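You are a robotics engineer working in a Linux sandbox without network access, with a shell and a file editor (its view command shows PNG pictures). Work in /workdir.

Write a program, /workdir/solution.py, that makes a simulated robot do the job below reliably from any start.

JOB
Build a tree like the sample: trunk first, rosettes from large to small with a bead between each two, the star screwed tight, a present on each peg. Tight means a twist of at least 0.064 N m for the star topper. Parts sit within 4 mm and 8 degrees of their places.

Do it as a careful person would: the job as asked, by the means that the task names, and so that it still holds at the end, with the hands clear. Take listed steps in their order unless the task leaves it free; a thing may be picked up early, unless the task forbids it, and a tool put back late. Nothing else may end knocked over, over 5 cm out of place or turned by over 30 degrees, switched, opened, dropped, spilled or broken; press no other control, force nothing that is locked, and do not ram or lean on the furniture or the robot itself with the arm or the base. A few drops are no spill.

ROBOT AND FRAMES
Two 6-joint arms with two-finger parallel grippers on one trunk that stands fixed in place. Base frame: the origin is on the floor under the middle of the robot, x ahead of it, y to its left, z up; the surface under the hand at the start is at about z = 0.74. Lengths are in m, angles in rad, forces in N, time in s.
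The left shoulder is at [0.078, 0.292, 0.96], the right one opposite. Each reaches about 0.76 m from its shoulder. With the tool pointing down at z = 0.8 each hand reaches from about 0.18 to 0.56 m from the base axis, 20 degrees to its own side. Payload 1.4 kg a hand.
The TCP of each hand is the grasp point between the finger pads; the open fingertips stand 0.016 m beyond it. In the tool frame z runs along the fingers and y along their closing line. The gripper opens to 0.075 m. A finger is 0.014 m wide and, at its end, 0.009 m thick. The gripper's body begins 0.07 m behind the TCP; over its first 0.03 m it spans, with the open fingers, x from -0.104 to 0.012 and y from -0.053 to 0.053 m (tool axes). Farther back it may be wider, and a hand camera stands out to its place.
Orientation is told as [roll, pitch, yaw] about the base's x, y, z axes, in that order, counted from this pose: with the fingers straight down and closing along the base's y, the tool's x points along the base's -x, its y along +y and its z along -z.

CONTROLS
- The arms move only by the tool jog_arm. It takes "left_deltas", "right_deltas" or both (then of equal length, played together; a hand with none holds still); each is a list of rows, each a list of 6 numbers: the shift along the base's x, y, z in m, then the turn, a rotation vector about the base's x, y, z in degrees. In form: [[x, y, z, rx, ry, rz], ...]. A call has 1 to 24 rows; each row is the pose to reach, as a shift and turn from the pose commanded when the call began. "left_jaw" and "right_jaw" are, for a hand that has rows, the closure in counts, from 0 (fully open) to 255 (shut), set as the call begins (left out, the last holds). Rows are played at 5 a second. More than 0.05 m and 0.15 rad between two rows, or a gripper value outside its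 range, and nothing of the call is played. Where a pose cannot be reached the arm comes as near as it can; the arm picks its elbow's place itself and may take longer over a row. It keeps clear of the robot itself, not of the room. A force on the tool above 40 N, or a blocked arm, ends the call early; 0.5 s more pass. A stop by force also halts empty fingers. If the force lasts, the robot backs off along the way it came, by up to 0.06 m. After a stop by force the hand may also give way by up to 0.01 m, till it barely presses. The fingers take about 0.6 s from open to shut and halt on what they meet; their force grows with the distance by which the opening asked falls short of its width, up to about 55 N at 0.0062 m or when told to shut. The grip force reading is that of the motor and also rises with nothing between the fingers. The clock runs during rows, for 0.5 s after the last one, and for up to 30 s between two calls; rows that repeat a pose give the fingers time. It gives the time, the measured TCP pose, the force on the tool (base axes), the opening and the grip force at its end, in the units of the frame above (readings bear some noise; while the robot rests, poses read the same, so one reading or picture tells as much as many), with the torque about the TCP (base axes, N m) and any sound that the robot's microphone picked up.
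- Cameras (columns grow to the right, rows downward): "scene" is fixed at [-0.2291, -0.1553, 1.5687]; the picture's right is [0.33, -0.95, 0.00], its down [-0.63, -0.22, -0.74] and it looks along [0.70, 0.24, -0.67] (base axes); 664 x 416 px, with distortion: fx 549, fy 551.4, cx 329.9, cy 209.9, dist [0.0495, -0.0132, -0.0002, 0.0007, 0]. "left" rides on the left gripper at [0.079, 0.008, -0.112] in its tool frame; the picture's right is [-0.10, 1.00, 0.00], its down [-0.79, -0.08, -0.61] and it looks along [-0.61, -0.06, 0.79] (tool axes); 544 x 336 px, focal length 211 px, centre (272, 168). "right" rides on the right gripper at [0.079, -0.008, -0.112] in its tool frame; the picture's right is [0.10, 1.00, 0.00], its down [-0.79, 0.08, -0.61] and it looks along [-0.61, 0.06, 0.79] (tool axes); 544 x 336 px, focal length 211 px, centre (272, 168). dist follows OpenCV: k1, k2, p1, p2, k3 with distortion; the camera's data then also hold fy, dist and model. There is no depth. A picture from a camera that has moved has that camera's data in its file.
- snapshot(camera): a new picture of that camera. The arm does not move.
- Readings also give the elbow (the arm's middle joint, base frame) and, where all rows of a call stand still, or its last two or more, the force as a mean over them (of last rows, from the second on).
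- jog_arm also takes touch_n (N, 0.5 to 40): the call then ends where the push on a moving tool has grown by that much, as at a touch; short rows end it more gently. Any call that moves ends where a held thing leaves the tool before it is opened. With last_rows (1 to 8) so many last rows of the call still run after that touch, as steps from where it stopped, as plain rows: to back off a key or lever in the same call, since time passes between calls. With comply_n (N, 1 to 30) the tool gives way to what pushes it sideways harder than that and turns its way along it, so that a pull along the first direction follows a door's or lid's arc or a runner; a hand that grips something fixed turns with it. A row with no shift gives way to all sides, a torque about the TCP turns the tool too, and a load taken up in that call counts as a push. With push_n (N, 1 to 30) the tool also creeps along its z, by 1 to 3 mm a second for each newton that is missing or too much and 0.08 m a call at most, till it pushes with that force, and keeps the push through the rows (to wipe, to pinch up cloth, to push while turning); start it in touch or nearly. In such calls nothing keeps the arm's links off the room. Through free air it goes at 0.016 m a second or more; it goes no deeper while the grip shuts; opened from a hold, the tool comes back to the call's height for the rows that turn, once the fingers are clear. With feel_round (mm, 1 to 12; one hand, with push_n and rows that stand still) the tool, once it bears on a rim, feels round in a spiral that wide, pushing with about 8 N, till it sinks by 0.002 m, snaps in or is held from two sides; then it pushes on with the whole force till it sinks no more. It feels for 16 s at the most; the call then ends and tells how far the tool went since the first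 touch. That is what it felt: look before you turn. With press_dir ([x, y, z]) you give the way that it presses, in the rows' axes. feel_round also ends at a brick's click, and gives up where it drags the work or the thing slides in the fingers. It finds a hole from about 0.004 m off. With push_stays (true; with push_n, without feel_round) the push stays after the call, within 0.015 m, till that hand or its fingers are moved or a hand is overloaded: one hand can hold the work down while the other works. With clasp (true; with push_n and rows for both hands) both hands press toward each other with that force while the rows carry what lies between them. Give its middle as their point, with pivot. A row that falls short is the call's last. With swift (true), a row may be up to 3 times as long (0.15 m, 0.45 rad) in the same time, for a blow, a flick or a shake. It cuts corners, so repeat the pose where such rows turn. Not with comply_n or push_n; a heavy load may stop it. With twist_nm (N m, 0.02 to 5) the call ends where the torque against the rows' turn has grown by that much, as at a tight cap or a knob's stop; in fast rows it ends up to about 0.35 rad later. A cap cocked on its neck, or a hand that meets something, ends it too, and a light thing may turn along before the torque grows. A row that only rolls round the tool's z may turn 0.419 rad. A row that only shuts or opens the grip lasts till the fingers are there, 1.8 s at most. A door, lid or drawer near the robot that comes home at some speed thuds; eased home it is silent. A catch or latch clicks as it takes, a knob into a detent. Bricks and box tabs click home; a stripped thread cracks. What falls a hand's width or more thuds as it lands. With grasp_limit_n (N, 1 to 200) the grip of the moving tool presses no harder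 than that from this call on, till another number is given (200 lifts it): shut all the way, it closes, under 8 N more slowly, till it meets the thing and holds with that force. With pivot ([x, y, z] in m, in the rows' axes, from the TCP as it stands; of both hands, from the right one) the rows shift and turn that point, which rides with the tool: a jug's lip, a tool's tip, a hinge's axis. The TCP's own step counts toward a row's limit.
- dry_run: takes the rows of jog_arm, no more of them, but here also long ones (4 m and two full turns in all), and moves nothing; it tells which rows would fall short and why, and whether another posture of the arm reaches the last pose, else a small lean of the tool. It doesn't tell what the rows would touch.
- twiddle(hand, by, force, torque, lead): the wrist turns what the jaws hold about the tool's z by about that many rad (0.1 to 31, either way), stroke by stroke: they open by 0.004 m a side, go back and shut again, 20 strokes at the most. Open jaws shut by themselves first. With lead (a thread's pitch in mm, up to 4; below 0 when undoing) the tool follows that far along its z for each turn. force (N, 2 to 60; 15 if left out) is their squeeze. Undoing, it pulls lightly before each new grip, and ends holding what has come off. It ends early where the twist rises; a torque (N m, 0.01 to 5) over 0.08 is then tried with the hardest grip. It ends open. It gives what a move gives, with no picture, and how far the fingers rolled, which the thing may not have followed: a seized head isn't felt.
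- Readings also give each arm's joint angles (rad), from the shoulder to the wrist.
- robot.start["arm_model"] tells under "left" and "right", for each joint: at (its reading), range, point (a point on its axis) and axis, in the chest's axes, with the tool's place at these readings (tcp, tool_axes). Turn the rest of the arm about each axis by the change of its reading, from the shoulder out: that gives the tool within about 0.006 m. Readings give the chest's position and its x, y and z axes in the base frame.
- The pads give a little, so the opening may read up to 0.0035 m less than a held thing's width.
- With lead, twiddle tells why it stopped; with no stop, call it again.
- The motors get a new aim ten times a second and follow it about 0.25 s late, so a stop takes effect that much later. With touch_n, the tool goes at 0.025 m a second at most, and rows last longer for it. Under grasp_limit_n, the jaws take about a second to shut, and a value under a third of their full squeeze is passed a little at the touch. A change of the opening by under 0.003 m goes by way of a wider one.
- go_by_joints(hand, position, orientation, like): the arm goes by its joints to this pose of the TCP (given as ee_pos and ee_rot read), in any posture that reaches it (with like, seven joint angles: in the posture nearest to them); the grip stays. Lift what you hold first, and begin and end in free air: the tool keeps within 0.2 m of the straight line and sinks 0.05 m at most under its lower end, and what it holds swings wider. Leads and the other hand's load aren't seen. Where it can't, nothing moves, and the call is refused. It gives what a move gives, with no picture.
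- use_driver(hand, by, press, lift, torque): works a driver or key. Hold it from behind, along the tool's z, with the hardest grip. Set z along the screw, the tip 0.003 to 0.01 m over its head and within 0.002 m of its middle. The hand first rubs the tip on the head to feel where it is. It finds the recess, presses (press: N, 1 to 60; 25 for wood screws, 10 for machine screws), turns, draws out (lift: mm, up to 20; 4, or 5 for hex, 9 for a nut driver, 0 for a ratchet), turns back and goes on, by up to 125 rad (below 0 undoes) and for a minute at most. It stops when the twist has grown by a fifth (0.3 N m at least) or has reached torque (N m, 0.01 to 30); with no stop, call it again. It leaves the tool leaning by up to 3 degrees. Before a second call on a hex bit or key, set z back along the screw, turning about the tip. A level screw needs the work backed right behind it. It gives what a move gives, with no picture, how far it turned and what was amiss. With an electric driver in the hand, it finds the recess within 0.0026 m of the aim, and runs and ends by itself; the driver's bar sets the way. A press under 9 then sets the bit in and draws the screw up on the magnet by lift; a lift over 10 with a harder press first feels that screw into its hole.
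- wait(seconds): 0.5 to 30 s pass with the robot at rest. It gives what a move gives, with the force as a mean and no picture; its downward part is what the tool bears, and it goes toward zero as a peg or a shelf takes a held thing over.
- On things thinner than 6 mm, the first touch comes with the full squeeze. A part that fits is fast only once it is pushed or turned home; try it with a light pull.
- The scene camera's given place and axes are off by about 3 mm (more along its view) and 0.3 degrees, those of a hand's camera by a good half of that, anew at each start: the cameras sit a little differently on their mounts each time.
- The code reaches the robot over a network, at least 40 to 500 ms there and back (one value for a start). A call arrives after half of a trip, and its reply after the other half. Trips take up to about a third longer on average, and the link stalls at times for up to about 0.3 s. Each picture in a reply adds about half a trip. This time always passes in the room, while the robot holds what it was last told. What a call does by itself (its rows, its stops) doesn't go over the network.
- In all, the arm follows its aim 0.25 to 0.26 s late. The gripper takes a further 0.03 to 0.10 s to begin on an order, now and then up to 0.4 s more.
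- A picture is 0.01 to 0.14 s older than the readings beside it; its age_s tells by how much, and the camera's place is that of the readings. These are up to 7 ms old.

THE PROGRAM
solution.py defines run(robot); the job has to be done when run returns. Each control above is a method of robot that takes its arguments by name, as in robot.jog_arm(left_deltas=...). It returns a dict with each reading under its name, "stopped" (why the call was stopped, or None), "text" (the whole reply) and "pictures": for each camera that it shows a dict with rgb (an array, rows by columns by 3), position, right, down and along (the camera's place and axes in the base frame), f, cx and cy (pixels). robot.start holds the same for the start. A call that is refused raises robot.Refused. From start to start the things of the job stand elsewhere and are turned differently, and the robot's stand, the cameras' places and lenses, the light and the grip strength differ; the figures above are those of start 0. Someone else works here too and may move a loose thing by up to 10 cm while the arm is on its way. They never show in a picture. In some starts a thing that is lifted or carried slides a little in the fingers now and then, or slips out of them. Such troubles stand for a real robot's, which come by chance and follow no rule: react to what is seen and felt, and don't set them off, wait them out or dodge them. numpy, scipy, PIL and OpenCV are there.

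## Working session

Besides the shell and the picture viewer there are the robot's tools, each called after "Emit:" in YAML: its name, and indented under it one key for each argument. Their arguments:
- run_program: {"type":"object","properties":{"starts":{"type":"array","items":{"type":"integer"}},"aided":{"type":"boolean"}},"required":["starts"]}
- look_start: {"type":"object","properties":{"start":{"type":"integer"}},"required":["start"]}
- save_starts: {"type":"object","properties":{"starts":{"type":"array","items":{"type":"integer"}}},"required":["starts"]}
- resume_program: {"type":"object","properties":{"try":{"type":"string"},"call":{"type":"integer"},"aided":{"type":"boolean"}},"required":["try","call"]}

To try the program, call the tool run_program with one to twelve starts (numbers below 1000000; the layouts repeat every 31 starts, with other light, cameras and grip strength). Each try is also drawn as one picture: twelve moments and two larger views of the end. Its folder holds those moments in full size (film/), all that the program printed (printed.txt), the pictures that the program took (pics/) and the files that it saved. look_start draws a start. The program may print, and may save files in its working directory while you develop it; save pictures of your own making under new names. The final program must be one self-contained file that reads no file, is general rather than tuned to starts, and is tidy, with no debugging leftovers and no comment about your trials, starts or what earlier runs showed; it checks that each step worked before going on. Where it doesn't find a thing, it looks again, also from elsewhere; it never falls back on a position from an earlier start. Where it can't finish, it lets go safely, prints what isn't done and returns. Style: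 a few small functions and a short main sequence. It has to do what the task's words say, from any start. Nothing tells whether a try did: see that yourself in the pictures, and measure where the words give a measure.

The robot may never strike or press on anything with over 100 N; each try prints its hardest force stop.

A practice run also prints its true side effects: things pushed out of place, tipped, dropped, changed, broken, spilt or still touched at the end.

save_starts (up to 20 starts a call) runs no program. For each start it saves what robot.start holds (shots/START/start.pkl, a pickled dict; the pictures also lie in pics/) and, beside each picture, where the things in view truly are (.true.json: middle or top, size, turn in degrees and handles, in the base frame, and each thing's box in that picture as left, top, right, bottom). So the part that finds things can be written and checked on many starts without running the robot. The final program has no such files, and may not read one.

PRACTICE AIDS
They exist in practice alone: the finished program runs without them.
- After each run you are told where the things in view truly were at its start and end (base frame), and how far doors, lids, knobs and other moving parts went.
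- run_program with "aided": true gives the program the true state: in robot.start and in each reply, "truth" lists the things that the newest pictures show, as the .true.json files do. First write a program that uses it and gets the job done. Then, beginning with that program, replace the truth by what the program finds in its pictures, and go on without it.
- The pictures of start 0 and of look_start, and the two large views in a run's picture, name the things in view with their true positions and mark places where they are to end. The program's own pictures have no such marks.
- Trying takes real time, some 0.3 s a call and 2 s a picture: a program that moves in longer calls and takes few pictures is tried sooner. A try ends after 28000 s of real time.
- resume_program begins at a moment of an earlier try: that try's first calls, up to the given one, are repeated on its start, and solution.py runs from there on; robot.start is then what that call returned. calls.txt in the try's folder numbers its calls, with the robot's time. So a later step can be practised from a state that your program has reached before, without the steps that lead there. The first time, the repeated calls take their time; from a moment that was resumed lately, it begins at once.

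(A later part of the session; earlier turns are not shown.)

```bash
cd /workdir && cat src/p5_job.py
```

```text
# The job

# How far a part may lean on its way onto the rod (degrees), and the least gap with which a grasp is still tried.
MOST_LEAN, LEAST_GAP = 7, -0.005
# The rise in twist (N m) that counts as the star's stop; it asks for 0.064, and the rest allows for the arm's friction.
TWIST = 0.12
TILTS = (47, 44, 50, 40, 53, 35, 56, 30, 59, 25)
# Tilts and rolls at the limit of the reach, where the hand needs more room beside things than above them.
FAR_GRIPS, FAR_MARGINS = tuple(itertools.product(range(57, 69), (16, 22, 28, 35))), (0, 0, 0.005, -0.003)
# Where the left hand looks from (x, y, z, yaw, tilt): over the whole table, and closer, counted from the stand.
OVERVIEWS = ((.27, .15, 1.04, -5, 8), (.34, .17, 1.06, -15, 33), (.32, .36, 1.05, 8, 22))
CLOSER_VIEWS = ((-.06, .17, .97, -25, 22), (-.12, .33, .97, 0, 15), (-.3, .24, 1.0, 0, 0))
# Where a part that catches on its pin is tried in turn (ahead, aside).
TAPS = np.array([(-0.5, 0), (-1.5, 0), (-1, 1.5), (-1, -1.5), (0.7, 0), (-2.5, 0)]) / 1000


@dataclass
class Grasp:
    """A way to take a part from the table. A roll swings the camera off the table, for a longer reach."""
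    side: str
    thing: Thing
    yaw: float
    tilt: float
    width: float
    roll: float = 0.0
    gap: float = -1.0
    merit: float = -1.0

    @property
    def opening(self):
        return min(self.width + (0.045 if self.thing.kind == "star" else 0.018 if self.roll else 0.022), FULL_OPENING)

    def pose(self, foot=None):
        foot = self.thing.pose.p if foot is None else foot
        height = GRIP_HEIGHTS[self.thing.kind] + (0.002 if self.roll else 0)
        corner = foot + UP * height + GRIP_DEPTH * heading(self.yaw)
        return Pose.aimed(corner, self.yaw, self.tilt, PAD_CORNER, self.roll)

    def hover(self):
        rise = self.thing.height - GRIP_HEIGHTS[self.thing.kind] + 0.014
        return self.pose().shifted(UP * rise - 0.015 * heading(self.yaw - self.roll))


@dataclass
class Hold:
    """A part in a hand; `grip` is its pose in the tool's axes, `place` the part as it is to end."""
    side: str
    thing: Thing
    grip: Pose
    width: float
    taken_at: float
    roll: float
    lean: float = 0.0
    place: Thing = None

    @property
    def tilt(self):
        return np.degrees(np.arccos(-self.grip.R[2, 2]))

    @property
    def lean_on_table(self):
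        """A hand at its longest reach leaves a part a little steeper than it took it, to keep its camera clear."""
        return -4.0 if self.roll else 0.0

    @property
    def shape(self):
        return SHAPES["star's foot" if self.thing.kind == "star" else self.thing.kind]

    def tool_for(self, foot, yaw, tilt=None):
        """The tool's pose that puts the part's foot there; with a tilt, the part has swung upright in the pads."""
        if tilt is None:
            return Pose.aimed(foot, yaw, self.tilt + self.lean, self.grip.p, self.roll)
        pads = UP * (GRIP_HEIGHTS[self.thing.kind] + 0.005)
        return Pose.aimed(foot + pads, yaw, tilt, self.grip.world(pads))

    def spheres(self):
        thing, rim = self.thing, self.thing.radius - 0.01
        if thing.kind == "rosette":
            spheres = [(*(rim * heading(angle) + UP * 0.008), 0.011) for angle in range(0, 360, 20)]
        else:
            spheres = [(0, 0, z, thing.radius) for z in (thing.radius * 0.8, thing.height - thing.radius * 0.8)]
        return np.array([(*self.grip.world(np.array(sphere[:3])), sphere[3]) for sphere in spheres])


class Job:
    def __init__(self, robot):
        self.hands, self.bench = Hands(robot), Bench()
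        self.arms = self.hands.calibrations
        self.hold = self.unsure = None
        self.moves_left, self.troubled = 7, []

    def holds(self, side):
        return self.hold is not None and self.hold.side == side

    # Getting about

    def space(self, side, opening=None, things=None, alone=False):
        columns = self.bench.columns(self.bench.things() if things is None else things)
        load = self.hold.spheres() if self.holds(side) else None
        return Space(self.arms[side], columns, self.hands.opening(side) if opening is None else opening, load,
                     None if alone else self.hands.spheres(OTHER[side]))

    def troubles_at(self, pose):
        return sum(np.linalg.norm(pose.p - bad.p) < 0.06 and np.linalg.norm(pose.R - bad.R) < 0.15
                   for bad in self.troubled)

    def ease(self, side, pose):
        """Counted like a gap: a pose is worth less near the arm's limits, and where there has been trouble."""
        room = self.arms[side].room(pose)
        return np.interp(room, (0, 0.015, 0.03, 0.08), (-0.015, -0.005, -0.002, 0)) - 0.003 * self.troubles_at(pose)

    def go(self, side, goal, opening=None):
        way = self.space(side, opening).route(self.hands.pose(side), goal)
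        if way is None and not self.holds(OTHER[side]):
            self.park(OTHER[side], detour=False)
            way = self.space(side, opening).route(self.hands.pose(side), goal)
        if way is None:
            raise Trouble(f"the {side} arm has no free way")
        self.hands.move(side, *[pose for via in way[:-1] for pose in (via, via)], goal, opening=opening)
        self.hands.rest(side)
        self.hands.trust_reading(side, 0.6)

    def side_pose(self, side, x, y, z, yaw, tilt, origin=np.zeros(3)):
        """A pose given for the left hand, mirrored for the right one and kept off the robot and the wall."""
        point = np.array([max(origin[0] + x, 0.27), min(origin[1] + y * OUTWARD[side], self.bench.wall - 0.11), z])
        return Pose.aimed(point, yaw * OUTWARD[side], tilt)

    def park(self, side, detour=True):
        goal = self.side_pose(side, 0.35, 0.38, 1.11, 15, 43)
        if detour:
            self.go(side, goal)
        else:
            self.hands.move(side, *self.space(side).route(self.hands.pose(side), goal) or [])

    def make_room(self, side, *poses, margin=0.03):
        """Parks the other arm if it is near any of these poses."""
        if any(self.space(side).gap(pose) < min(margin, self.space(side, alone=True).gap(pose)) for pose in poses):
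            self.park(OTHER[side])

    def look_from(self, side, pose, opening=FULL_OPENING):
        self.go(side, pose, opening)
        return self.hands.snap(side)

    def looks(self, views, inward, origin=np.zeros(3)):
        """A picture from each of these views that each hand can get to."""
        for (x, y, *rest), side in itertools.product(views, SIDES):
            goal = self.side_pose(side, x, y - inward, *rest, origin)
            if self.space(side, FULL_OPENING, alone=True).gap(goal) > 0.01:
                self.make_room(side, goal, margin=0.005)
                yield self.look_from(side, goal)

    def survey(self, inward=0.0):
        """Maps the table from both hands and the scene camera, and looks closer if a part is missing."""
        pictures = [*self.looks(OVERVIEWS, inward), self.hands.snap("scene")]
        if not self.bench.stand and not self.bench.calibrate(self.hands.calibrations, pictures):
            raise Trouble("the stand is not to be seen")
        self.bench.update(pictures)
        if not self.bench.all_found():
            self.bench.update([*pictures, *self.looks(CLOSER_VIEWS, inward, self.bench.stand.p)])

    # Taking and leaving parts

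    def tilt_at_rod(self, side, kind):
        """The least tilt with which a hand brings a part over the rod."""
        corner = self.bench.stand.p + UP * (GRIP_HEIGHTS[kind] + HOVER + 0.01)
        return next((tilt for tilt in range(20, 90)
                     if self.arms[side].room(Pose.aimed(corner, radial(side, corner), tilt, PAD_CORNER)) > 0.014), 90)

    def grasps(self, thing, side, things, to_rod):
        """Ways for one hand to take a part among these things, each with its merit."""
        outward = radial(side, thing.pose.p)
        far = thing.kind == "present" and np.linalg.norm((thing.pose.p - arm_base(side))[:2]) > 0.69
        offsets = sorted(range(-39, 40, 3) if far else range(-90, 91, 10), key=abs)
        headings = [(outward + off, 2 * RADII[thing.kind], abs(off) * 2e-5) for off in offsets]
        if thing.kind == "star":
            plate = bearing(thing.pose.R[:, 0])
            headings = [(plate + quarter + off, 0.048 if quarter % 180 else 0.010,
                         abs(off) * 1e-4 + (0.005 if quarter % 180 else 0))
                        for quarter in range(0, 360, 90) for off in (-16, -8, 0, 8, 16)]
        columns = self.bench.columns([other for other in things if other is not thing])
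        needed = self.tilt_at_rod(side, thing.kind) if to_rod else 0
        for tilt, roll in [*itertools.product(TILTS, [0]), *(FAR_GRIPS if far else ())]:
            lean = max(needed - tilt, 0)
            for yaw, width, cost in headings if lean <= MOST_LEAN else []:
                grasp = Grasp(side, thing, yaw, tilt, width, roll * OUTWARD[side])
                space = Space(self.arms[side], columns, grasp.opening)
                if roll:
                    space.columns, space.table = columns + FAR_MARGINS, TABLE + FAR_MARGINS[-1]
                grasp.gap = min(space.gap(grasp.pose()), space.gap(grasp.hover()))
                awkward = cost + abs(tilt - 46) * 1e-4 + lean * 1e-3 + (0.012 + roll * 1e-4 if roll else 0)
                grasp.merit = min(grasp.gap, 3 * grasp.gap, 0.012) + self.ease(side, grasp.pose()) - awkward
                yield grasp

    def best_grasp(self, candidates, sides=SIDES, things=None, to_rod=False):
        things = self.bench.things() if things is None else things
        grasps = (grasp for thing in candidates for side in sides for grasp in self.grasps(thing, side, things, to_rod))
        return max(grasps, key=lambda grasp: grasp.merit, default=None)

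    def in_reach(self, thing, things, sides=SIDES, gap=0.004):
        grasps = (grasp for side in sides for grasp in self.grasps(thing, side, things, thing.kind != "present"))
        return any(grasp.gap > gap and not grasp.roll for grasp in grasps)

    def look_poses(self, grasp):
        """A pose from which the hand's camera looks down on the part, and the hover pose."""
        hover, foot, space = grasp.hover(), grasp.thing.pose.p, self.space(grasp.side, grasp.opening)
        highs = [hover.turned(hover.R[:, 1] * np.radians(angle), foot).shifted(UP * up - heading(grasp.yaw) * back)
                 for angle, up, back in itertools.product((22, 14, 7, 0), (.02, .04, .06), (.01, .03, .05, -.01))]
        return max(highs, key=lambda high: min(space.gap(high), 0.01, space.arm.room(high) / 2)), hover

    def close_look(self, grasp):
        """The part's pose as the hand's camera finds it on the way to its hover pose, or None.

        Where the part doesn't show from the hover pose, the hand rises for another look."""
        side, thing, (high, hover) = grasp.side, grasp.thing, self.look_poses(grasp)
        first = self.look_from(side, high, grasp.opening)
        if locate(first, SHAPES[thing.kind], thing.pose, 0.025, depth=0.006).support < 0.25:
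            return None
        second = self.look_from(side, hover, grasp.opening)
        seen = find_standing([first, second], thing) or find_standing([second], thing)
        if not seen and (seen := find_standing([self.look_from(side, high, grasp.opening)], thing)):
            self.go(side, hover, grasp.opening)
        return seen

    def pick(self, candidates, sides=SIDES, to_rod=False):
        for leeway in (0.01, 0.015, 0.025):
            grasp = self.best_grasp(candidates, sides, to_rod=to_rod)
            if grasp is None or grasp.gap < LEAST_GAP:
                raise Trouble("the part is not to be seen" if grasp is None else "no hand can get at the part")
            side, thing, planned = grasp.side, grasp.thing, grasp.thing.pose
            self.make_room(side, grasp.hover(), grasp.pose())
            seen = self.close_look(grasp)
            if seen is None:
                raise Trouble(f"the {thing.kind} is not where it was")
            thing.pose = Pose(at_height(seen.p, TABLE), seen.R)
            turned = abs(wrap(bearing(seen.R[:, 0]) - bearing(planned.R[:, 0]), 180))
            reachable = self.arms[side].room(grasp.pose(seen.p)) > 0.001
            if np.linalg.norm(seen.p - planned.p) < leeway and turned < 12 and reachable:
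                return self.take(grasp, seen)
            candidates, sides = [thing], [side]
        raise Trouble("the part does not stay put")

    def back_off(self, grasp, why):
        self.hands.set_fingers(grasp.side, grasp.opening)
        for _ in range(2):
            self.hands.move(grasp.side, grasp.hover())
            self.hands.trust_reading(grasp.side)
        raise Trouble(why)

    def take(self, grasp, seen):
        side, thing, goal = grasp.side, grasp.thing, grasp.pose(seen.p)
        above = goal.shifted(UP * 0.006)
        self.hands.move(side, goal.shifted(UP * 0.018), above, step=0.012)
        if np.linalg.norm(self.hands.pose(side).p - above.p) < 0.018:
            self.hands.trust_reading(side, 0.7)
            self.hands.move(side, goal, step=0.003)
            self.hands.settle(side, goal, (0.0025, 0.003) if thing.height > 0.02 else (0.002, 0.0012))
        miss = self.hands.pose(side).world(PAD_CORNER)[2] - goal.world(PAD_CORNER)[2]
        if miss > (0.0035 + 0.0015 * self.troubles_at(goal) if grasp.roll else 0.0065):
            self.back_off(grasp, f"the hand does not get down to the {thing.kind}")
        width = self.hands.set_fingers(side, 0, GRIP_FORCE)
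        tool = self.hands.pose(side)
        if abs(width - grasp.width + 0.001) > (0.009 if grasp.roll else 0.005):
            self.back_off(grasp, f"the fingers closed to {width * 1000:.0f} mm on the {thing.kind}")
        plate = tool.yaw + (90 if grasp.width > 0.04 else 0)
        grip = Pose.upright(seen.p, plate).seen_from(tool)
        grip.p[1] = goal.local(seen.p)[1]
        self.hold = Hold(side, thing, grip, width, grasp.yaw, grasp.roll)
        self.bench.loose.remove(thing)
        lifted = goal.shifted(UP * 0.03)
        self.hands.move(side, above, lifted if self.arms[side].room(lifted) > 0.015 else grasp.hover(), step=0.015)

    def part_from(self):
        """Notes that the part has left the hand; if it had a place to go to, it may be there."""
        self.hold, self.unsure = None, self.hold.place
        if self.unsure:
            self.bench.placed.append(self.unsure)

    def let_go(self, up=0.012, back=0.025):
        """Opens the fingers and draws the hand this far clear of the part."""
        side, thing, width = self.hold.side, self.hold.thing, self.hold.width
        self.part_from()
        self.hands.set_fingers(side, min(width + (0.04 if thing.kind == "star" else 0.014), FULL_OPENING))
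        here = self.hands.aim(side)
        self.hands.play(side, [here.shifted(UP * up - heading(here.yaw) * (RADII[thing.kind] + back))], step=0.015)

    def find_grip(self):
        """Sees through the hand's own camera how the part lies in the fingers now; returns the picture, or None."""
< truncated lines 290-385 >
...es) if top is None else top + UP * HOVER
            self.hands.move(hold.side, hold.tool_for(over, yaw), step=0.005)
            self.hands.trust_reading(hold.side, 0.6)
        if top is None:
            raise Trouble(f"the cameras do not show the {hold.thing.kind} over its pin")
        goal = hold.tool_for(top + UP * 0.004, yaw)
        self.hands.move(hold.side, goal, step=0.004)
        self.hands.settle(hold.side, goal, (0.0007, 0.003), hold.grip.p)
        return top

    def sink(self, top, yaw, depth):
        """Lowers the part onto a pin, trying again a little aside where it catches; True once it is that deep."""
        hold, way = self.hold, []
        for ahead, aside in TAPS:
            spot, level = top + ahead * heading(yaw) + aside * heading(yaw + 90), self.foot()[2]
            way = [at_height(spot, level + 0.004)] * 2 if way else []
            while True:
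                way.append(at_height(spot, level - 0.008))
                self.hands.move(hold.side, *(hold.tool_for(point, yaw) for point in way), step=0.003)
                if self.foot()[2] < top[2] - depth:
                    return True
                if self.foot()[2] > level - 0.002:
                    break
                way, level = [], self.foot()[2]
        return False

    def enter(self, pin, shape, yaw, depth):
        """Lines the held part up and sinks it onto a pin, looking anew where it won't go; returns the pin's top."""
        for _ in range(3):
            top = self.line_up(pin, shape, yaw)
            if self.sink(top, yaw, depth):
                return top
            self.hands.move(self.hold.side, self.hold.tool_for(top + UP * HOVER, yaw), step=0.004)
            self.hands.trust_reading(self.hold.side, 0.6)
        raise Trouble(f"the {self.hold.thing.kind} does not go onto its pin")

    def onto_rod(self, depth):
        """Carries the held part to the rod and sinks it that deep; returns the rod's tip and the hand's heading."""
        hold, tip = self.hold, self.bench.stand.p
        yaw, hold.place = radial(hold.side, tip), self.bench.whole_tree()[len(self.bench.tree)]
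        hold.lean = np.clip(self.tilt_at_rod(hold.side, hold.thing.kind) - hold.tilt, 0, MOST_LEAN + 2)
        over = hold.tool_for(tip + UP * HOVER, yaw)
        self.make_room(hold.side, over)
        self.go(hold.side, over.shifted(UP * 0.012))
        self.hands.move(hold.side, over, step=0.006)
        self.watch(OTHER[hold.side], tip + UP * 0.01, [4])
        return self.enter(self.bench.stand, bare_rod(self.bench.stack_top), yaw, depth), yaw

    def thread(self):
        """Slips the held part onto the rod and guides it down onto the stack."""
        hold, seat = self.hold, self.bench.stack_top
        tip, yaw = self.onto_rod(min(0.02, ROD_TOP - seat - 0.008))
        tilts = (hold.tilt + hold.lean, max(hold.tilt + hold.lean, 59 if ROD_TOP - seat > 0.085 else 0))
        space = self.space(hold.side, hold.width + 0.014, alone=True)
        space.load, start = None, self.foot()[2]
        way = [hold.tool_for(at_height(tip, z), yaw, np.interp(start - z, (0, 0.05), tilts))
               for z in np.arange(seat + 0.003 + tip[2] - ROD_TOP, start, 0.008)[::-1]]
        way = way[:7] + list(itertools.takewhile(lambda pose: space.gap(pose) > 0.001, way[7:]))
        self.make_room(hold.side, *way, margin=0.005)
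        self.hands.play(hold.side, way)
        self.let_go()
        self.check_seat(hold.side, at_height(tip, seat + tip[2] - ROD_TOP))

    def shows_seated(self, side, foot):
        """True if this hand's camera finds the unsure part standing there."""
        self.hands.rest(side)
        shape = SHAPES["star's foot" if self.unsure.kind == "star" else self.unsure.kind]
        picture = self.hands.snap(side)
        blob = search_shape(picture, shape, Pose.upright(foot), 0.012)
        fit = fit_shape(picture, shape, blob.pose, 0.012)
        return blob.support + fit.support > 0.9 and np.linalg.norm(fit.pose.p - foot) < 0.008

    def check_seat(self, side, foot):
        if not self.shows_seated(side, foot):
            raise Trouble(f"the {self.unsure.kind} does not show in its place")
        self.unsure = None

    def settle_doubt(self):
        """Looks with each hand whether the unsure part is in its place, and strikes it off if not."""
        part = self.unsure
        for side in sorted(SIDES, key=lambda side: np.linalg.norm(part.middle - arm_base(side))):
            self.park(OTHER[side])
            self.watch(side, part.middle, [4] if part.middle[2] > 0.9 else [15, 22, 30])
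            if self.shows_seated(side, part.pose.p):
                break
        else:
            self.bench.placed.remove(part)
        self.unsure = None

    def peg_heading(self, side, peg):
        """The heading from which the hand has most room at a peg."""
        hold, space = self.hold, self.space(side, self.hold.width + 0.014, alone=True)
        space.load, seat, outward = None, at_height(peg.p, DECK), radial(side, peg.p)

        def merit(yaw):
            way = [hold.tool_for(seat + shift, yaw) for shift in (UP * 0.025, 0, UP * 0.012 - heading(yaw) * 0.04)]
            return min(0.012, *map(space.gap, way)) + self.ease(side, way[0]) - abs(yaw - outward) * 5e-5

        return max(outward + np.arange(-90, 91, 5), key=merit)

    def fit_on_peg(self):
        """Sets the held present onto the peg on its arm's side."""
        hold, peg = self.hold, self.bench.peg(self.hold.side)
        yaw = self.peg_heading(hold.side, peg)
        hold.place = Thing("present", Pose.upright(at_height(peg.p, DECK)), RADII["present"])
        over = hold.tool_for(peg.p + UP * HOVER + 0.004 * unit(at_height(peg.p - self.bench.stand.p, 0)), yaw)
        self.make_room(hold.side, over)
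        self.go(hold.side, over.shifted(UP * 0.02))
        self.hands.move(hold.side, over, step=0.006)
        self.watch(OTHER[hold.side], peg.p + UP * 0.005, [15, 22, 30])
        top = self.enter(peg, SHAPES["peg"], yaw, 0.006)
        seat = at_height(self.foot(), top[2] - PEG_HEIGHT)
        self.hands.move(hold.side, hold.tool_for(seat - UP * 0.004, yaw), step=0.003)
        self.let_go()
        self.check_seat(hold.side, seat)

    # The star

    def swing(self, side, axis, degrees, drift=np.zeros(3), **options):
        """Turns the hand about an upright axis, which shifts by `drift` in a quarter turn."""
        start, angles = self.hands.aim(side), np.linspace(0, degrees, int(abs(degrees) / 6) + 2)[1:]
        way = (start.turned(UP * np.radians(angle), axis).shifted(drift * abs(angle) / 90) for angle in angles)
        reachable = itertools.takewhile(lambda pose: self.arms[side].room(pose) > 0.012, way)
        return self.hands.play(side, reachable, **options)

    def start_star(self):
        """Sets the held star onto the thread and gives it its first turn."""
        hold = self.hold
        self.onto_rod(0.003)
        axis, yaw = self.foot(), self.hands.aim(hold.side).yaw
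        self.hands.move(hold.side, hold.tool_for(axis - UP * 0.003, yaw))
        self.park(OTHER[hold.side])
        self.swing(hold.side, axis, -45)
        plate = bearing(self.hands.pose(hold.side).carrying(hold.grip).R[:, 0])
        hold.place.pose = Pose.upright(at_height(self.bench.stand.p, ROD_TOP - 0.007), plate)
        self.let_go(up=0.03, back=0.005)

    def at_star(self, side, foot, yaw, clear=0.0):
        """The pose that grips the star on the rod from this heading, or stands that far clear of it."""
        centre, widest = foot + UP * 0.049, radial(side, foot) + 55
        tilt = next((tilt for tilt in (70, 80) if self.arms[side].room(Pose.aimed(centre, widest, tilt)) > 0.02), 88)
        return Pose.aimed(centre + clear * (UP - heading(yaw)), yaw, tilt)

    def find_star(self, side):
        """The foot of the star on the rod as this arm reckons it, seen from both ends of a stroke."""
        star = self.bench.tree[-1]
        pictures = [self.look_from(side, self.at_star(side, star.pose.p, radial(side, star.pose.p) + off, 0.035))
                    for off in (-45, 45)]
        fits = [locate(picture, SHAPES["star"], star.pose, 0.015, 0.008) for picture in pictures]
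        if min(fit.support for fit in fits) < 0.3:
            raise Trouble("the star does not show on the rod")
        return triangulate(pictures, [fit.pose.p for fit in fits], star.pose.p[2])

    def stroke(self, side, foot, drift):
        """Takes the star anew and gives it a quarter turn.

        Returns whether the twist stopped it, and how far the rod held the hand off its way."""
        star, middle = self.bench.tree[-1], radial(side, foot)
        yaw = middle + 10 + wrap(bearing(star.pose.R[:, 0]) - middle - 10, 90)
        goal = self.at_star(side, foot, yaw)
        clear = [self.at_star(side, foot, angle, 0.03) for angle in np.linspace(self.hands.aim(side).yaw, yaw, 4)]
        self.hands.move(side, *clear, clear[-1], goal.shifted(UP * 0.008), goal, angle=0.145)
        self.hands.settle(side, goal, (0.0015, 0.002), np.zeros(3))
        width = self.hands.set_fingers(side, 0, GRIP_FORCE)
        stop = self.swing(side, foot, middle - 45 - yaw, drift, twist_nm=TWIST) if width > 0.005 else None
        end = self.hands.pose(side)
        strain = at_height(end.p - self.hands.aim(side).p, 0)
        self.hands.set_fingers(side, FULL_OPENING)
        self.hands.move(side, self.at_star(side, foot, end.yaw, 0.03), step=0.015)
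        if width <= 0.005:
            raise Trouble("the fingers did not meet the star")
        star.pose = Pose.upright(star.pose.p, end.yaw + (90 if width > 0.03 else 0))
        return stop is not None and "torque" in stop, strain

    def screw_star(self):
        """Turns the star down till strokes in a row end on the twist; it takes more of them to believe an early end.

        The stand is loose and walks under a sideways push, so each stroke gives way to the strain of the last."""
        if len(self.bench.tree) < len(TREE):
            self.fetch("star")
            self.start_star()
        self.unsure = self.bench.tree[-1]
        side = min(SIDES, key=lambda side: np.linalg.norm(self.bench.stand.p - arm_base(side)))
        self.park(OTHER[side])
        drift, strain, stops = np.zeros(3), np.zeros(3), 0
        for count in range(40):
            if count % 9 == 0 or np.linalg.norm(strain) > 0.0035:
                foot = self.find_star(side)
            stopped, strain = self.stroke(side, foot, drift)
            drift, stops = drift + 0.7 * strain, stops + 1 if stopped else 0
            if stops >= (2 if count > 20 else 3):
                self.unsure = None
                return
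        raise Trouble("the star turns without getting tight")

    # The steps of the job

    def parts(self, kind, radius=None):
        return [thing for thing in self.bench.loose if thing.matches(kind, radius)]

    def fetch(self, kind, radius=None):
        if not self.hold:
            self.pick(self.parts(kind, radius), to_rod=True)

    def gets_hidden(self, thing):
        """True for a part that can be had now, but not once the tree has grown."""
        if self.in_reach(thing, self.bench.tree_before(thing)):
            return False
        now, later = (self.best_grasp([thing], things=things).gap for things in (None, self.bench.tree_before(thing)))
        return now > max(later + 0.001, LEAST_GAP) and later < 0.004

    def bring_forward(self):
        """Moves parts out from behind the stand, as long as there are tries left for that."""
        while self.moves_left and (hidden := list(filter(self.gets_hidden, self.bench.loose))):
            self.moves_left -= 1
            self.pick(hidden)
            self.set_down(*self.free_spot(SIDES))

    def stack(self, level):
        """Puts the part of this level onto the rod, unless it is there."""
        if len(self.bench.tree) > level:
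            return
        if self.hold and not self.hold.place:
            self.put_back()
        if not self.hold:
            self.bring_forward()
        self.fetch(*TREE[level])
        self.thread()

    def pick_present(self, sides):
        """Takes a present with the hand on its peg's side if that is easy, else with any hand."""
        presents = sorted(self.parts("present"), key=lambda thing: -thing.pose.p[1])
        pairs = zip(presents, sides) if len(presents) == len(sides) else itertools.product(presents, sides)
        grasp = max((self.best_grasp([thing], [side]) for thing, side in pairs), key=lambda g: g.merit, default=None)
        self.pick(*(([grasp.thing], [grasp.side]) if grasp and grasp.merit > 0.001 else (presents, SIDES)))

    def give_present(self, count):
        """Brings the presents on the pegs up to this count, passing one across the table if need be."""
        sides = self.bench.free_pegs()
        if len(SIDES) - len(sides) >= count:
            return
        if not self.hold:
            self.pick_present(sides)
        if self.hold.side not in sides or self.hold.roll:
            present = self.hold.thing
            self.set_down(*self.free_spot(sides))
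            self.pick([present], sides)
        self.fit_on_peg()

    def recover(self, count):
        """Gets back to a known state after the `count`-th trouble of a step."""
        if self.hold and self.hands.opening(self.hold.side) < self.hold.width - 0.005:
            self.part_from()
        if self.hold and count % 2:
            return
        if self.hold:
            self.put_back()
        self.survey(0.02 * (count % 3))
        if self.unsure:
            self.settle_doubt()

    def attempt(self, step):
        """Does a step, again after each trouble; False if it won't work."""
        for count in range(10):
            try:
                if count:
                    self.recover(count)
                step()
                return True
            except (Trouble, self.hands.robot.Refused, ValueError) as trouble:
                print(f"Trouble: {trouble}.")
                self.troubled += map(self.hands.pose, SIDES)
        return False

    def withdraw(self):
        if self.hold:
            self.put_back()
        for side in SIDES:
            self.park(side)


def run(robot):
    job = Job(robot)
    steps = [("finding the work", job.survey),
             *((f"the {kind} ({radius * 2000:.0f} mm)", functools.partial(job.stack, level))
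               for level, (kind, radius) in enumerate(TREE[:-1])),
             ("screwing the star tight", job.screw_star), ("finding the pegs", job.survey),
             ("the first present", functools.partial(job.give_present, 1)),
             ("the second present", functools.partial(job.give_present, 2))]
    while steps and job.attempt(steps[0][1]):
        del steps[0]
    job.attempt(job.withdraw)
    print("Not done: " + ", ".join(name for name, _ in steps) if steps else "The tree is built.")
```

```bash
cd /workdir && sed -n 288,388p src/p5_job.py
```

```text
    def find_grip(self):
        """Sees through the hand's own camera how the part lies in the fingers now; returns the picture, or None."""
        hold, picture = self.hold, self.hands.snap(self.hold.side)
        fit = locate(picture, hold.shape, picture.tool.carrying(hold.grip), 0.014, behind="dark")
        if fit.support < 0.4:
            return None
        hold.grip = Pose(picture.tool.local(fit.pose.p), hold.grip.R)
        return picture

    def gap_to_leave(self, thing, yaw):
        """The least gap round the hand as it leaves the held part where `thing` stands."""
        hold = self.hold
        leave = Grasp(hold.side, thing, yaw, hold.tilt + hold.lean_on_table, hold.width, hold.roll)
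        space = Space(self.arms[hold.side], self.bench.columns(self.bench.things()), leave.opening)
        return min(map(space.gap, (leave.pose(), leave.hover()))) if space.arm.room(leave.hover()) > 0.015 else -1.0

    def free_spot(self, takers):
        """A place and heading to stand the held part, where one of `takers` can get it with the tree built."""
        side, thing, others = self.hold.side, self.hold.thing, self.bench.loose
        later, hull = [*others, *self.bench.whole_tree()], cv2.convexHull(self.bench.table.astype(np.float32))
        spots = [np.array([x, y, TABLE]) for x in np.arange(0.3, 0.7, 0.02) for y in np.arange(-0.5, 0.5, 0.02)
                 if cv2.pointPolygonTest(hull, (x, y), True) > 0]
        room = gaps_to_columns(np.c_[spots, np.full(len(spots), thing.radius)], self.bench.columns(later))
        needed = filter(None, (self.best_grasp([other], to_rod=other.kind != "present") for other in others))
        lanes = [self.arms[grasp.side].spheres(grasp.pose(), grasp.opening) for grasp in needed]
        for margin, k in itertools.product((0.008, 0.004, 0.001), np.argsort(-room)[:np.sum(room > 0.015)]):
            trial = Thing(thing.kind, Pose.upright(spots[k]), thing.radius)
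            column = np.array([[*spots[k][:2], thing.radius, TABLE + thing.height]])
            if any(gaps_to_columns(lane, column).min() < margin for lane in lanes):
                continue
            for yaw in radial(side, spots[k]) + np.array([0, -20, 20, -40, 40, -60, 60]):
                if self.gap_to_leave(trial, yaw) > margin and self.in_reach(trial, later, takers, margin):
                    return spots[k], yaw
        raise Trouble("there is no free place on the table")

    def set_down(self, spot, yaw):
        hold = self.hold
        hold.lean, hold.place = hold.lean_on_table, None
        goal = hold.tool_for(spot, yaw)
        over = max(goal.shifted(UP * 0.04), goal.shifted(UP * 0.025 - 0.015 * heading(yaw)),
                   key=lambda pose: min(self.arms[hold.side].room(pose), 0.015))
        self.make_room(hold.side, goal, over)
        self.go(hold.side, over)
        self.find_grip()
        self.hands.move(hold.side, *(hold.tool_for(spot + UP * up, yaw) for up in (0.01, -0.002)), step=0.008)
        hold.thing.pose = Pose.upright(spot, bearing(self.hands.pose(hold.side).carrying(hold.grip).R[:, 0]))
        self.bench.loose.append(hold.thing)
        self.let_go(up=hold.thing.height - GRIP_HEIGHTS[hold.thing.kind] + 0.014, back=0)

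    def put_back(self):
        self.set_down(self.hold.thing.pose.p, self.hold.taken_at)

    # Fitting parts onto the rod and the pegs

    def watch(self, side, point, elevations):
        """Brings one hand's camera to where it sees a point from beside the other hand."""
        space, worker = self.space(side, FULL_OPENING), self.hands.pose(OTHER[side])
        if self.hold:
            load = self.hold.spheres()
            space.other_arm = np.vstack([space.other_arm, np.c_[worker.world(load[:, :3]), load[:, 3]]])
        views = []
        for off, distance, elevation in itertools.product(range(-40, 41, 10), (.25, .28, .31), elevations):
            yaw = radial(side, point) + off
            camera = point + distance * (UP * np.tan(np.radians(elevation)) - heading(yaw))
            pose = Pose.aimed(camera, yaw, 60 - elevation, CAMERA)
            sight = np.c_[np.linspace(camera, point, 30)[10:-3], np.zeros(17)]
            views.append((min(space.gap(pose), 0.025) + np.clip(gaps_to_columns(sight, space.columns).min(), 0, 0.012)
                          + 0.02 * abs(np.sin(np.radians(yaw - worker.yaw))) - 0.02 * distance - abs(off) * 3e-5, pose))
        pose = max(views, key=lambda view: view[0])[1]
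        if np.linalg.norm(pose.p - self.hands.pose(side).p) > 0.012 or self.hands.opening(side) < 0.07:
            self.go(side, pose, FULL_OPENING)

    def offset_from(self, pin, shape):
        """The held part's foot as seen from the top of a pin by both hands' cameras; None if they don't show both."""
        hold, own = self.hold, self.find_grip()
        if own is None:
            return None
        part, other = own.tool.carrying(hold.grip), self.hands.snap(OTHER[hold.side])
        foot = locate(other, hold.shape, part, 0.012, 0.005, "dark")
        tops = [locate(picture, shape, pin, 0.012, 0.004, "green", lean=0.015) for picture in (own, other)]
        if min(foot.support, *(top.support for top in tops)) < 0.3:
            return None
        near, far = (unit(cross(top.pose.p - picture.pose.p, UP)) for top, picture in zip(tops, (own, other)))
        rise, apart = unit(cross(far, pin.p - other.pose.p)), foot.pose.p - tops[1].pose.p
        return np.linalg.solve([near, far, rise], [near @ (part.p - tops[0].pose.p), far @ apart, rise @ apart])

    def foot(self):
        return self.hands.pose(self.hold.side).world(self.hold.grip.p)

    def line_up(self, pin, shape, yaw):
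        """Brings the held part just over a pin; returns the pin's top as the carrying arm reckons it."""
        hold, top = self.hold, None
        for tries in range(1, 5):
            offset = self.offset_from(pin, shape)
            top = None if offset is None else self.foot() - offset
            if offset is not None and np.linalg.norm(offset[:2]) < 0.003:
                break
            over = pin.p + UP * (HOVER + 0.004 * tries) if top is None else top + UP * HOVER
            self.hands.move(hold.side, hold.tool_for(over, yaw), step=0.005)
            self.hands.trust_reading(hold.side, 0.6)
        if top is None:
```

```bash
cd /workdir && cat src/p4_rig.py && cat src/p3_map.py
```

```text
# The robot and what it knows

class Trouble(Exception):
    """A step did not work; the message says what was seen or felt."""


class Hands:
    """The robot, moved in true poses. It tracks where each arm was told to be."""

    def __init__(self, robot):
        self.robot, self.state = robot, robot.start
        self.calibrations = {name: Calibration(name) for name in (*SIDES, "scene")}
        self.told = {side: self.read(side) for side in SIDES}

    def read(self, side):
        angles = self.state[side + "_ee_rot"]
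        return Pose(np.array(self.state[side + "_ee_pos"]), Rotation.from_euler("xyz", angles).as_matrix() @ TOOL_DOWN)

    def pose(self, side):
        return self.calibrations[side].true(self.read(side))

    def aim(self, side):
        return self.calibrations[side].true(self.told[side])

    def opening(self, side):
        return self.state[side + "_gripper_width"]

    def spheres(self, side):
        return self.calibrations[side].spheres(self.pose(side), self.opening(side))

    def snap(self, name):
        data = self.robot.snapshot(camera=name)["pictures"][name]
        hand = (self.read(name), self.opening(name)) if name in SIDES else ()
        return self.calibrations[name].correct(Picture(name, data, *hand))

    def play(self, side, poses, step=0.04, angle=0.13, opening=None, **options):
        """Moves through the poses; returns why the arm stopped short of the last, if it did."""
        rows = [self.told[side]]
        for pose in poses:
            for row in rows[-1].steps_to(self.calibrations[side].reading(pose), step, angle):
                rows += paced(side, rows[-1], row)
        if opening is not None:
            options[side + "_jaw"] = int(np.clip(round(255 * (1 - opening / FULL_OPENING)), 0, 255))
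        for first in range(1, len(rows), 24):
            told, batch = self.told[side], rows[first:first + 24]
            deltas = [np.r_[row.p - told.p, np.degrees(turn_vector(row.R @ told.R.T))].tolist() for row in batch]
            self.state = self.robot.jog_arm(**{side + "_deltas": deltas}, **options)
            stop = self.state["stopped"] or next((key for key in self.state if "out of reach" in key), None)
            self.told[side] = self.read(side) if stop else batch[-1]
            if stop:
                return stop
        return None

    def move(self, side, *poses, **options):
        stop = self.play(side, poses, **options)
        if stop:
            raise Trouble(f"the {side} arm stopped: {stop}")

    def rest(self, side):
        aim = self.aim(side)
        self.move(side, *[aim] * (3 if self.calibrations[side].room(aim) > 0.015 else 9))

    def trust_reading(self, side, share=1.0):
        """Takes a share of the arm's lag in free air as lasting, so that the next move makes up for it."""
        self.told[side] = self.told[side].toward(self.read(side), share)

    def settle(self, side, goal, tolerance, point=PAD_CORNER):
        """Nudges the arm till a point of the tool lies within (sideways, vertical) limits of its goal.

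        A stretched arm answers a nudge late and too strongly."""
        room = self.calibrations[side].room(goal)
        gain = np.array([0.9, 0.9, 0.7]) * np.interp(room, (0.008, 0.025), (0.4, 1))
        for _ in range(5):
            if room < 0.015:
                self.rest(side)
            miss = self.pose(side).world(point) - goal.world(point)
            if np.linalg.norm(miss[:2]) < tolerance[0] and abs(miss[2]) < tolerance[1]:
                break
            self.told[side] = self.told[side].shifted(miss * gain)
            self.move(side, goal)

    def set_fingers(self, side, opening, force=None):
        options = {"grasp_limit_n": force} if force else {}
        self.play(side, [self.aim(side)] * (5 if force else 2), opening=opening, **options)
        return self.opening(side)


class Bench:
    """What is known of the work: the stand, the sample, the loose parts and those in place."""

    def __init__(self):
        self.stand = self.sample = self.table = None
        self.wall, self.loose, self.placed = NEAREST_WALL, [], []

    @property
    def tree(self):
        return [part for part in self.placed if part.kind != "present"]

    @property
    def stack_top(self):
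        return DECK + sum(part.height for part in self.tree)

    def peg(self, side):
        """The pose of the top of the peg on one arm's side."""
        tops = [self.stand.world(np.array([sign * PEG_OFFSET, 0, DECK + PEG_HEIGHT - ROD_TOP])) for sign in (-1, 1)]
        return Pose.upright(max(tops, key=lambda top: top[1] * OUTWARD[side]))

    def free_pegs(self):
        return [side for side in SIDES
                if all(np.linalg.norm(part.pose.p - self.peg(side).p) > 0.03 for part in self.placed)]

    def shift_stand(self, stand):
        for part in self.placed:
            part.pose = stand.carrying(part.pose.seen_from(self.stand))
        self.stand = stand

    def whole_tree(self):
        feet = DECK + np.cumsum([0] + [HEIGHTS[kind] for kind, _ in TREE])
        return [Thing(kind, Pose.upright(at_height(self.stand.p, z)), radius) for (kind, radius), z in zip(TREE, feet)]

    def tree_before(self, thing):
        """The tree as it will stand when a part's last turn has come."""
        tree = self.whole_tree()
        return tree[:max((k for k, part in enumerate(TREE) if thing.matches(*part)), default=len(TREE))]

    def columns(self, things):
        """The robot's body, the room and the given things as upright cylinders (x, y, radius, top).

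        A flat face is a cylinder of 100 m radius."""
        columns = [(0.17 - 100, 0, 100, 0.875), *((*arm_base(side)[:2], 0.07, 1.04) for side in SIDES)]
        if self.stand:
            deck = [(x, 0, 0.061) for x in (-0.048, 0, 0.048)]
            deck += [(x, y, 0.025) for x in (-0.083, 0.083) for y in (-0.035, 0.035)]
            columns += [(*self.stand.world(np.array([x, y, 0]))[:2], radius, DECK) for x, y, radius in deck]
            columns += [(*self.stand.p[:2], 0.004, ROD_TOP), (0.4, self.wall + 100, 100, 2)]
            columns += [(*self.sample[:2], 0.11, 0.8), (*self.sample[:2], 0.06, 1.06)]
        for thing in things:
            top = thing.middle[2] + thing.height / 2
            if thing.kind == "rosette":
                columns.append((*thing.middle[:2], thing.radius, top - thing.height + PAPER_TOP))
            columns.append((*thing.middle[:2], RADII[thing.kind], top))
        return np.array(columns)

    def things(self):
        return self.loose + self.placed

    def all_found(self):
        found = sorted(self.things(), key=lambda thing: (thing.kind, thing.radius))
        return len(found) == len(PARTS) and all(thing.matches(*part) for thing, part in zip(found, sorted(PARTS)))

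    def may_be_loose(self, sighting):
        """False for what shows of the sample, of the parts in place, or of other work."""
        foot, ray = sighting.foot, sighting.picture.rays(sighting.pixel)
        hidden = any(np.linalg.norm(cross(part.middle - sighting.picture.pose.p, ray)) < part.height * 0.8
                     for part in self.placed)
        on_stand = np.all(np.abs(self.stand.local(foot)[:2]) < [0.11, 0.055])
        of_sample = np.linalg.norm((foot - self.sample)[:2] - [0.02, 0]) < 0.13 or foot[0] > self.sample[0]
        return not (hidden or on_stand or of_sample) and abs(foot[1] - self.stand.p[1]) < 0.58

    def sightings(self, pictures):
        return sharpened([s for picture in pictures for s in spot_parts(picture) if self.may_be_loose(s)])

    def calibrate(self, calibrations, pictures):
        """Learns the arms' and cameras' errors from the first pictures; False if they don't show the stand."""
        sightings = [s for picture in pictures for s in spot_parts(picture)]
        guess_wrist_offsets(calibrations["left"], sightings, ["scene"])
        guess_wrist_offsets(calibrations["right"], sightings, ["scene", "left"])
        tips = [tip for picture in pictures if picture.name in SIDES for tip in spot_fingertips(picture)]
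        adjust(calibrations, pictures, group_sightings(sightings, 0.025), tips, noise=1.5)
        for noise in (0.8, 0.3):
            self.stand = find_stand(pictures, DECK + 0.01)
            if not self.stand:
                return False
            self.sample = find_tree(pictures, self.stand.p[:2] + [0.2, -0.4], self.stand.p[:2] + [0.55, 0.4])
            self.wall = self.stand.p[1] + WALL_FROM_STAND
            adjust(calibrations, pictures, group_sightings(self.sightings(pictures), 0.02), tips, noise)
        return True

    def update(self, pictures):
        if self.stack_top < SHOULDER_OF_ROD - 0.03:
            self.shift_stand(find_stand(pictures, self.stack_top + 0.005) or self.stand)
        elif len(self.free_pegs()) == 2:
            axis = find_tree(pictures, self.stand.p[:2] - 0.11, self.stand.p[:2] + 0.11)
            self.shift_stand(stand_from_pegs(pictures, axis, 0.007) or self.stand)
        self.loose = find_parts(pictures, self.sightings(pictures))
        if self.table is None:
            self.table = np.array([self.stand.p[:2], *(thing.pose.p[:2] for thing in self.loose)])


# Finding the work

@dataclass(eq=False)
class Thing:
    kind: str
    pose: Pose
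    radius: float

    @property
    def height(self):
        return HEIGHTS[self.kind]

    @property
    def middle(self):
        return self.pose.world(UP * self.height / 2)

    def matches(self, kind, radius=None):
        return self.kind == kind and (radius is None or abs(self.radius - radius) < 0.0045)


@dataclass(eq=False)
class Sighting:
    """Where a picture shows the middle of a part's coloured patch."""
    picture: Picture
    kind: str
    pixel: np.ndarray

    @property
    def foot(self):
        return at_height(self.picture.on_plane(self.pixel, TABLE + PATCH_HEIGHTS[self.kind]), TABLE)


def blobs(picture, colour):
    """Middle, pixel count and surrounding pixels of each patch of a colour."""
    mask = cv2.morphologyEx((picture.colour(colour) > 0.5).astype(np.uint8), cv2.MORPH_CLOSE, np.ones((2, 2)),
                            anchor=(0, 0))
    count, labels, stats, middles = cv2.connectedComponentsWithStats(mask)
    for label in np.flatnonzero(stats[:, 4] >= 10)[1:]:
        patch = (labels == label).astype(np.uint8)
        yield middles[label], stats[label, 4], cv2.dilate(patch, np.ones((7, 7))) > patch


def spot_parts(picture):
    """Patches of colour that may be loose parts, told apart by their size and what lies round them."""
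    found = []
    for colour in ("brown", "red", "gold", "brass"):
        for pixel, area, rim in blobs(picture, colour):
            red, green, brass = (picture.colour(name)[rim].mean() for name in ("red", "green", "brass"))
            kind = {"brown": "trunk" if brass + red < 0.2 else None, "red": "bead" if brass < 0.035 else "present",
                    "gold": "rosette" if red < 0.1 and green > 0.35 else None,
                    "brass": "star" if red < 0.1 and green < 0.5 else None}[colour]
            if kind:
                sighting = Sighting(picture, kind, pixel)
                size = area / picture.scale(sighting.foot) ** 2 / PATCH_AREAS[kind]
                if 0.4 < size < 2.5 and np.all(np.abs(sighting.foot[:2] - [0.52, 0]) < [0.38, 0.7]):
                    found.append(sighting)
    return found


def group_sightings(sightings, gate):
    """Sightings of one kind that meet on the table, one for each picture, the best attested first."""
    groups, feet = [], {sighting: sighting.foot for sighting in sightings}

    def company(leader):
        near = {s: np.linalg.norm(foot - feet[leader]) for s, foot in feet.items() if s.kind == leader.kind}
        return list({s.picture: s for s in sorted(near, key=near.get, reverse=True) if near[s] < gate}.values())

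    while feet:
        groups.append(max(map(company, feet), key=len))
        for sighting in groups[-1]:
            del feet[sighting]
    return groups


def middle_of(group):
    weights = [(s.picture.scale(s.foot) * s.picture.rays(s.pixel)[2]) ** 2 for s in group]
    return np.average([s.foot for s in group], axis=0, weights=weights)


def sharpened(sightings):
    """The sightings whose outline bears them out, set to a fraction of a pixel."""
    kept = []
    for s in sightings:
        fit = fit_shape(s.picture, SHAPES[s.kind], Pose.upright(s.foot))
        if s.kind == "star":
            kept.append(s)
        elif fit.support > 0.55:
            kept.append(Sighting(s.picture, s.kind, s.picture.project(fit.pose.world(UP * PATCH_HEIGHTS[s.kind]))))
    return kept


def guess_wrist_offsets(calibration, sightings, settled):
    """Tries wrist offsets on a grid for the best agreement of one hand's sightings with each other and the rest."""
    own = [s for s in sightings if s.picture.name == calibration.name]
    others = [s for s in sightings if s.picture.name in settled]
    pairs = np.array([[a.kind == b.kind and a.picture is not b.picture for b in own + others] for a in own])
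    fixed = [s.foot for s in others]

    def agreement(degrees):
        calibration.set(np.r_[0, 0, 0, np.radians(degrees), np.zeros(9)], {s.picture for s in own})
        feet = np.array([s.foot for s in own] + fixed)
        gaps = ((feet[:len(own), None] - feet) ** 2).sum(2)
        return (np.exp(-gaps / (2 * 0.012 ** 2)) * pairs).sum() - 0.05 * np.square(degrees).sum()

    if own:
        agreement(max(itertools.product(np.arange(-6.8, 6.9, 1.7), repeat=3), key=agreement))


def spot_fingertips(picture):
    """Each fingertip's place in the tool's axes, and the pixel where it shows."""
    for sign in (-1, 1):
        tip = np.array([0, sign * picture.opening / 2, PAD_CORNER[2]])
        fit = fit_shape(picture, fingertip(sign), Pose(picture.tool.world(tip), picture.tool.R), reach=7.0)
        if fit.support > 0.75:
            yield picture, tip, picture.project(fit.pose.p)


def adjust(calibrations, pictures, groups, tips, noise):
    """Fits the calibrations and the parts' places to all sightings at once."""
    groups = [group for group in groups if len(group) > 1 and group[0].kind != "star"]
    heights = [TABLE + PATCH_HEIGHTS[group[0].kind] for group in groups]
    seen = {picture: [(k, s.pixel) for k, group in enumerate(groups) for s in group if s.picture is picture]
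            for picture in pictures}
    spread = np.tile(Calibration.SPREAD, len(calibrations))

    def misses(x):
        for calibration, values in zip(calibrations.values(), (x[:len(spread)] * spread).reshape(-1, 15)):
            if (calibration.values != values).any():
                calibration.set(values, pictures)
        points = np.column_stack([x[len(spread):].reshape(-1, 2) / 1000, heights])
        pixels = [picture.project(points[k]) - pixel for picture in pictures for k, pixel in seen[picture]]
        pixels += [picture.project(picture.tool.world(tip)) - pixel for picture, tip, pixel in tips]
        errors = np.ravel(pixels) / noise
        return np.r_[x[:len(spread)], np.sign(errors) * np.sqrt(4 * np.log1p(errors ** 2 / 4))]

    start = np.r_[np.concatenate([c.values for c in calibrations.values()]) / spread,
                  np.ravel([middle_of(group)[:2] * 1000 for group in groups])]
    misses(least_squares(misses, start, max_nfev=12, ftol=1e-3).x)


def rosette_radius(pictures, foot):
    """The size whose paper best covers the green round a hub."""
    radii, reaches = np.arange(0.014, 0.085, 0.001), []
    for picture, angle in itertools.product(pictures, range(0, 360, 15)):
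        spoke = foot + UP * 0.005 + np.outer(radii, heading(angle))
        if abs(heading(angle) @ unit(foot - picture.pose.p)) < 0.6 and picture.shows(spoke[[0, 10]]).all():
            green = sample(picture.colour("green"), picture.project(spoke))
            end = np.argmax(np.cumsum(green - 0.5) - 0.3 * np.cumsum(np.cumsum(green < 0.2) > 8))
            if green[:end + 1].mean() > 0.6 and picture.shows(spoke[min(end + 4, len(radii) - 1)]):
                reaches.append(radii[end] + PAPER_RIM)
    return np.median(reaches or [0.0])


def star_pose(pictures, foot, radius=0.012):
    """The star's place and the direction of its plate, from its silhouettes."""
    pictures = [picture for picture in pictures if picture.shows(foot + UP * STAR_MIDDLE, 10)]

    def fits(yaw, method):
        return [method(picture, SHAPES["star"], Pose.upright(foot, yaw), radius) for picture in pictures]

    def best(yaws, method):
        return max(yaws, key=lambda yaw: sum(
            fit.support * picture.scale(foot) for fit, picture in zip(fits(yaw, method), pictures)))

    yaw = best(best(range(0, 180, 10), search_shape) + np.arange(-20, 21, 4), locate)
    group = [Sighting(picture, "star", picture.project(fit.pose.world(UP * PATCH_HEIGHTS["star"])))
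             for fit, picture in zip(fits(yaw, search_shape), pictures) if fit.support > 0.55]
    return Pose.upright(middle_of(group), yaw) if group else None


def find_standing(pictures, thing):
    """The pose of a part that stands on the table near where it was; or None."""
    pose = thing.kind == "star" and star_pose(pictures, thing.pose.p, radius=0.02) or thing.pose
    for radius in 0.025, 0.004:
        fits = [locate(picture, SHAPES[thing.kind], pose, radius, depth=0.006) for picture in pictures]
        pose = Pose(triangulate(pictures, [fit.pose.p for fit in fits], TABLE), pose.R)
    sure = min(fit.support for fit in fits) > (0.5 if len(pictures) > 1 else 0.6)
    return pose if sure and abs(pose.p[2] - TABLE) < 0.009 else None


def find_parts(pictures, sightings):
    """The loose parts that at least two pictures agree on."""
    things = []
    for group in group_sightings(sightings, 0.018):
        kind, foot = group[0].kind, middle_of(group)
        if len(group) > 1:
            pose = star_pose(pictures, foot) if kind == "star" else Pose.upright(foot)
            radius = rosette_radius(pictures, foot) if kind == "rosette" else RADII[kind]
            if pose and radius and all(np.linalg.norm(pose.p - thing.pose.p) > RADII[kind] + 0.01 for thing in things):
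                things.append(Thing(kind, pose, radius))
    return things


def evidence(pictures, colour, patterns):
    """For each pattern of points, how much of a colour the pictures show there."""
    return np.concatenate([sum(sample(picture.colour(colour), picture.project(part)).mean(-1) for picture in pictures)
                           for part in np.array_split(patterns, len(patterns) // 20000 + 1)])


def upright_line(low, high):
    return np.outer(np.linspace(low, high, 12), UP)


def find_pattern(pictures, colour, low, high, step, *patterns):
    """Where on the floor, between two corners, all these patterns of points show most of a colour; and how much."""
    grid = np.stack(np.meshgrid(*(np.arange(a, b, step) for a, b in zip(low, high)), 0), axis=-1).reshape(-1, 3)
    scores = np.min([evidence(pictures, colour, grid[:, None] + pattern) for pattern in patterns], axis=0)
    top = (scores >= 0.9 * scores.max()) & (np.linalg.norm(grid - grid[scores.argmax()], axis=1) < 8 * step)
    return grid[top].mean(0), scores.max()


def find_tree(pictures, low, high):
    """The foot of a built tree between two corners."""
    cone = np.array([0.8 * radius * heading(angle) + UP * (DECK + 0.033 + 0.035 * level)
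                     for level, radius in enumerate(ROSETTE_RADII) for angle in range(0, 360, 36)])
    return find_pattern(pictures, "green", low, high, 0.005, cone)[0]


def stand_from_pegs(pictures, axis, doubt):
    """The stand's pose at the rod's tip, from its two pegs round an axis that may be this far off; or None."""
    def search(yaw):
        pegs = [sign * PEG_OFFSET * heading(yaw) + np.outer([DECK + 0.003, DECK + 0.007], UP) for sign in (-1, 1)]
        return *find_pattern(pictures, "wood", axis[:2] - doubt, axis[:2] + doubt + 1e-4, 0.001, *pegs), yaw

    foot, score, yaw = max(map(search, range(180)), key=lambda found: found[1])
    return Pose.upright(at_height(foot, ROD_TOP), yaw) if score > 0.3 else None


def find_stand(pictures, bare_from):
    """The stand's pose from the rod above `bare_from` and the pegs; or None."""
    line = upright_line(bare_from, SHOULDER_OF_ROD)
    near, _ = find_pattern(pictures, "wood", (0.3, -0.3), (0.75, 0.3), 0.003, line)
    rod, score = find_pattern(pictures, "wood", near[:2] - 0.006, near[:2] + 0.006, 0.0005, line)
    return stand_from_pegs(pictures, rod, 0) if score > 1.2 else None
```

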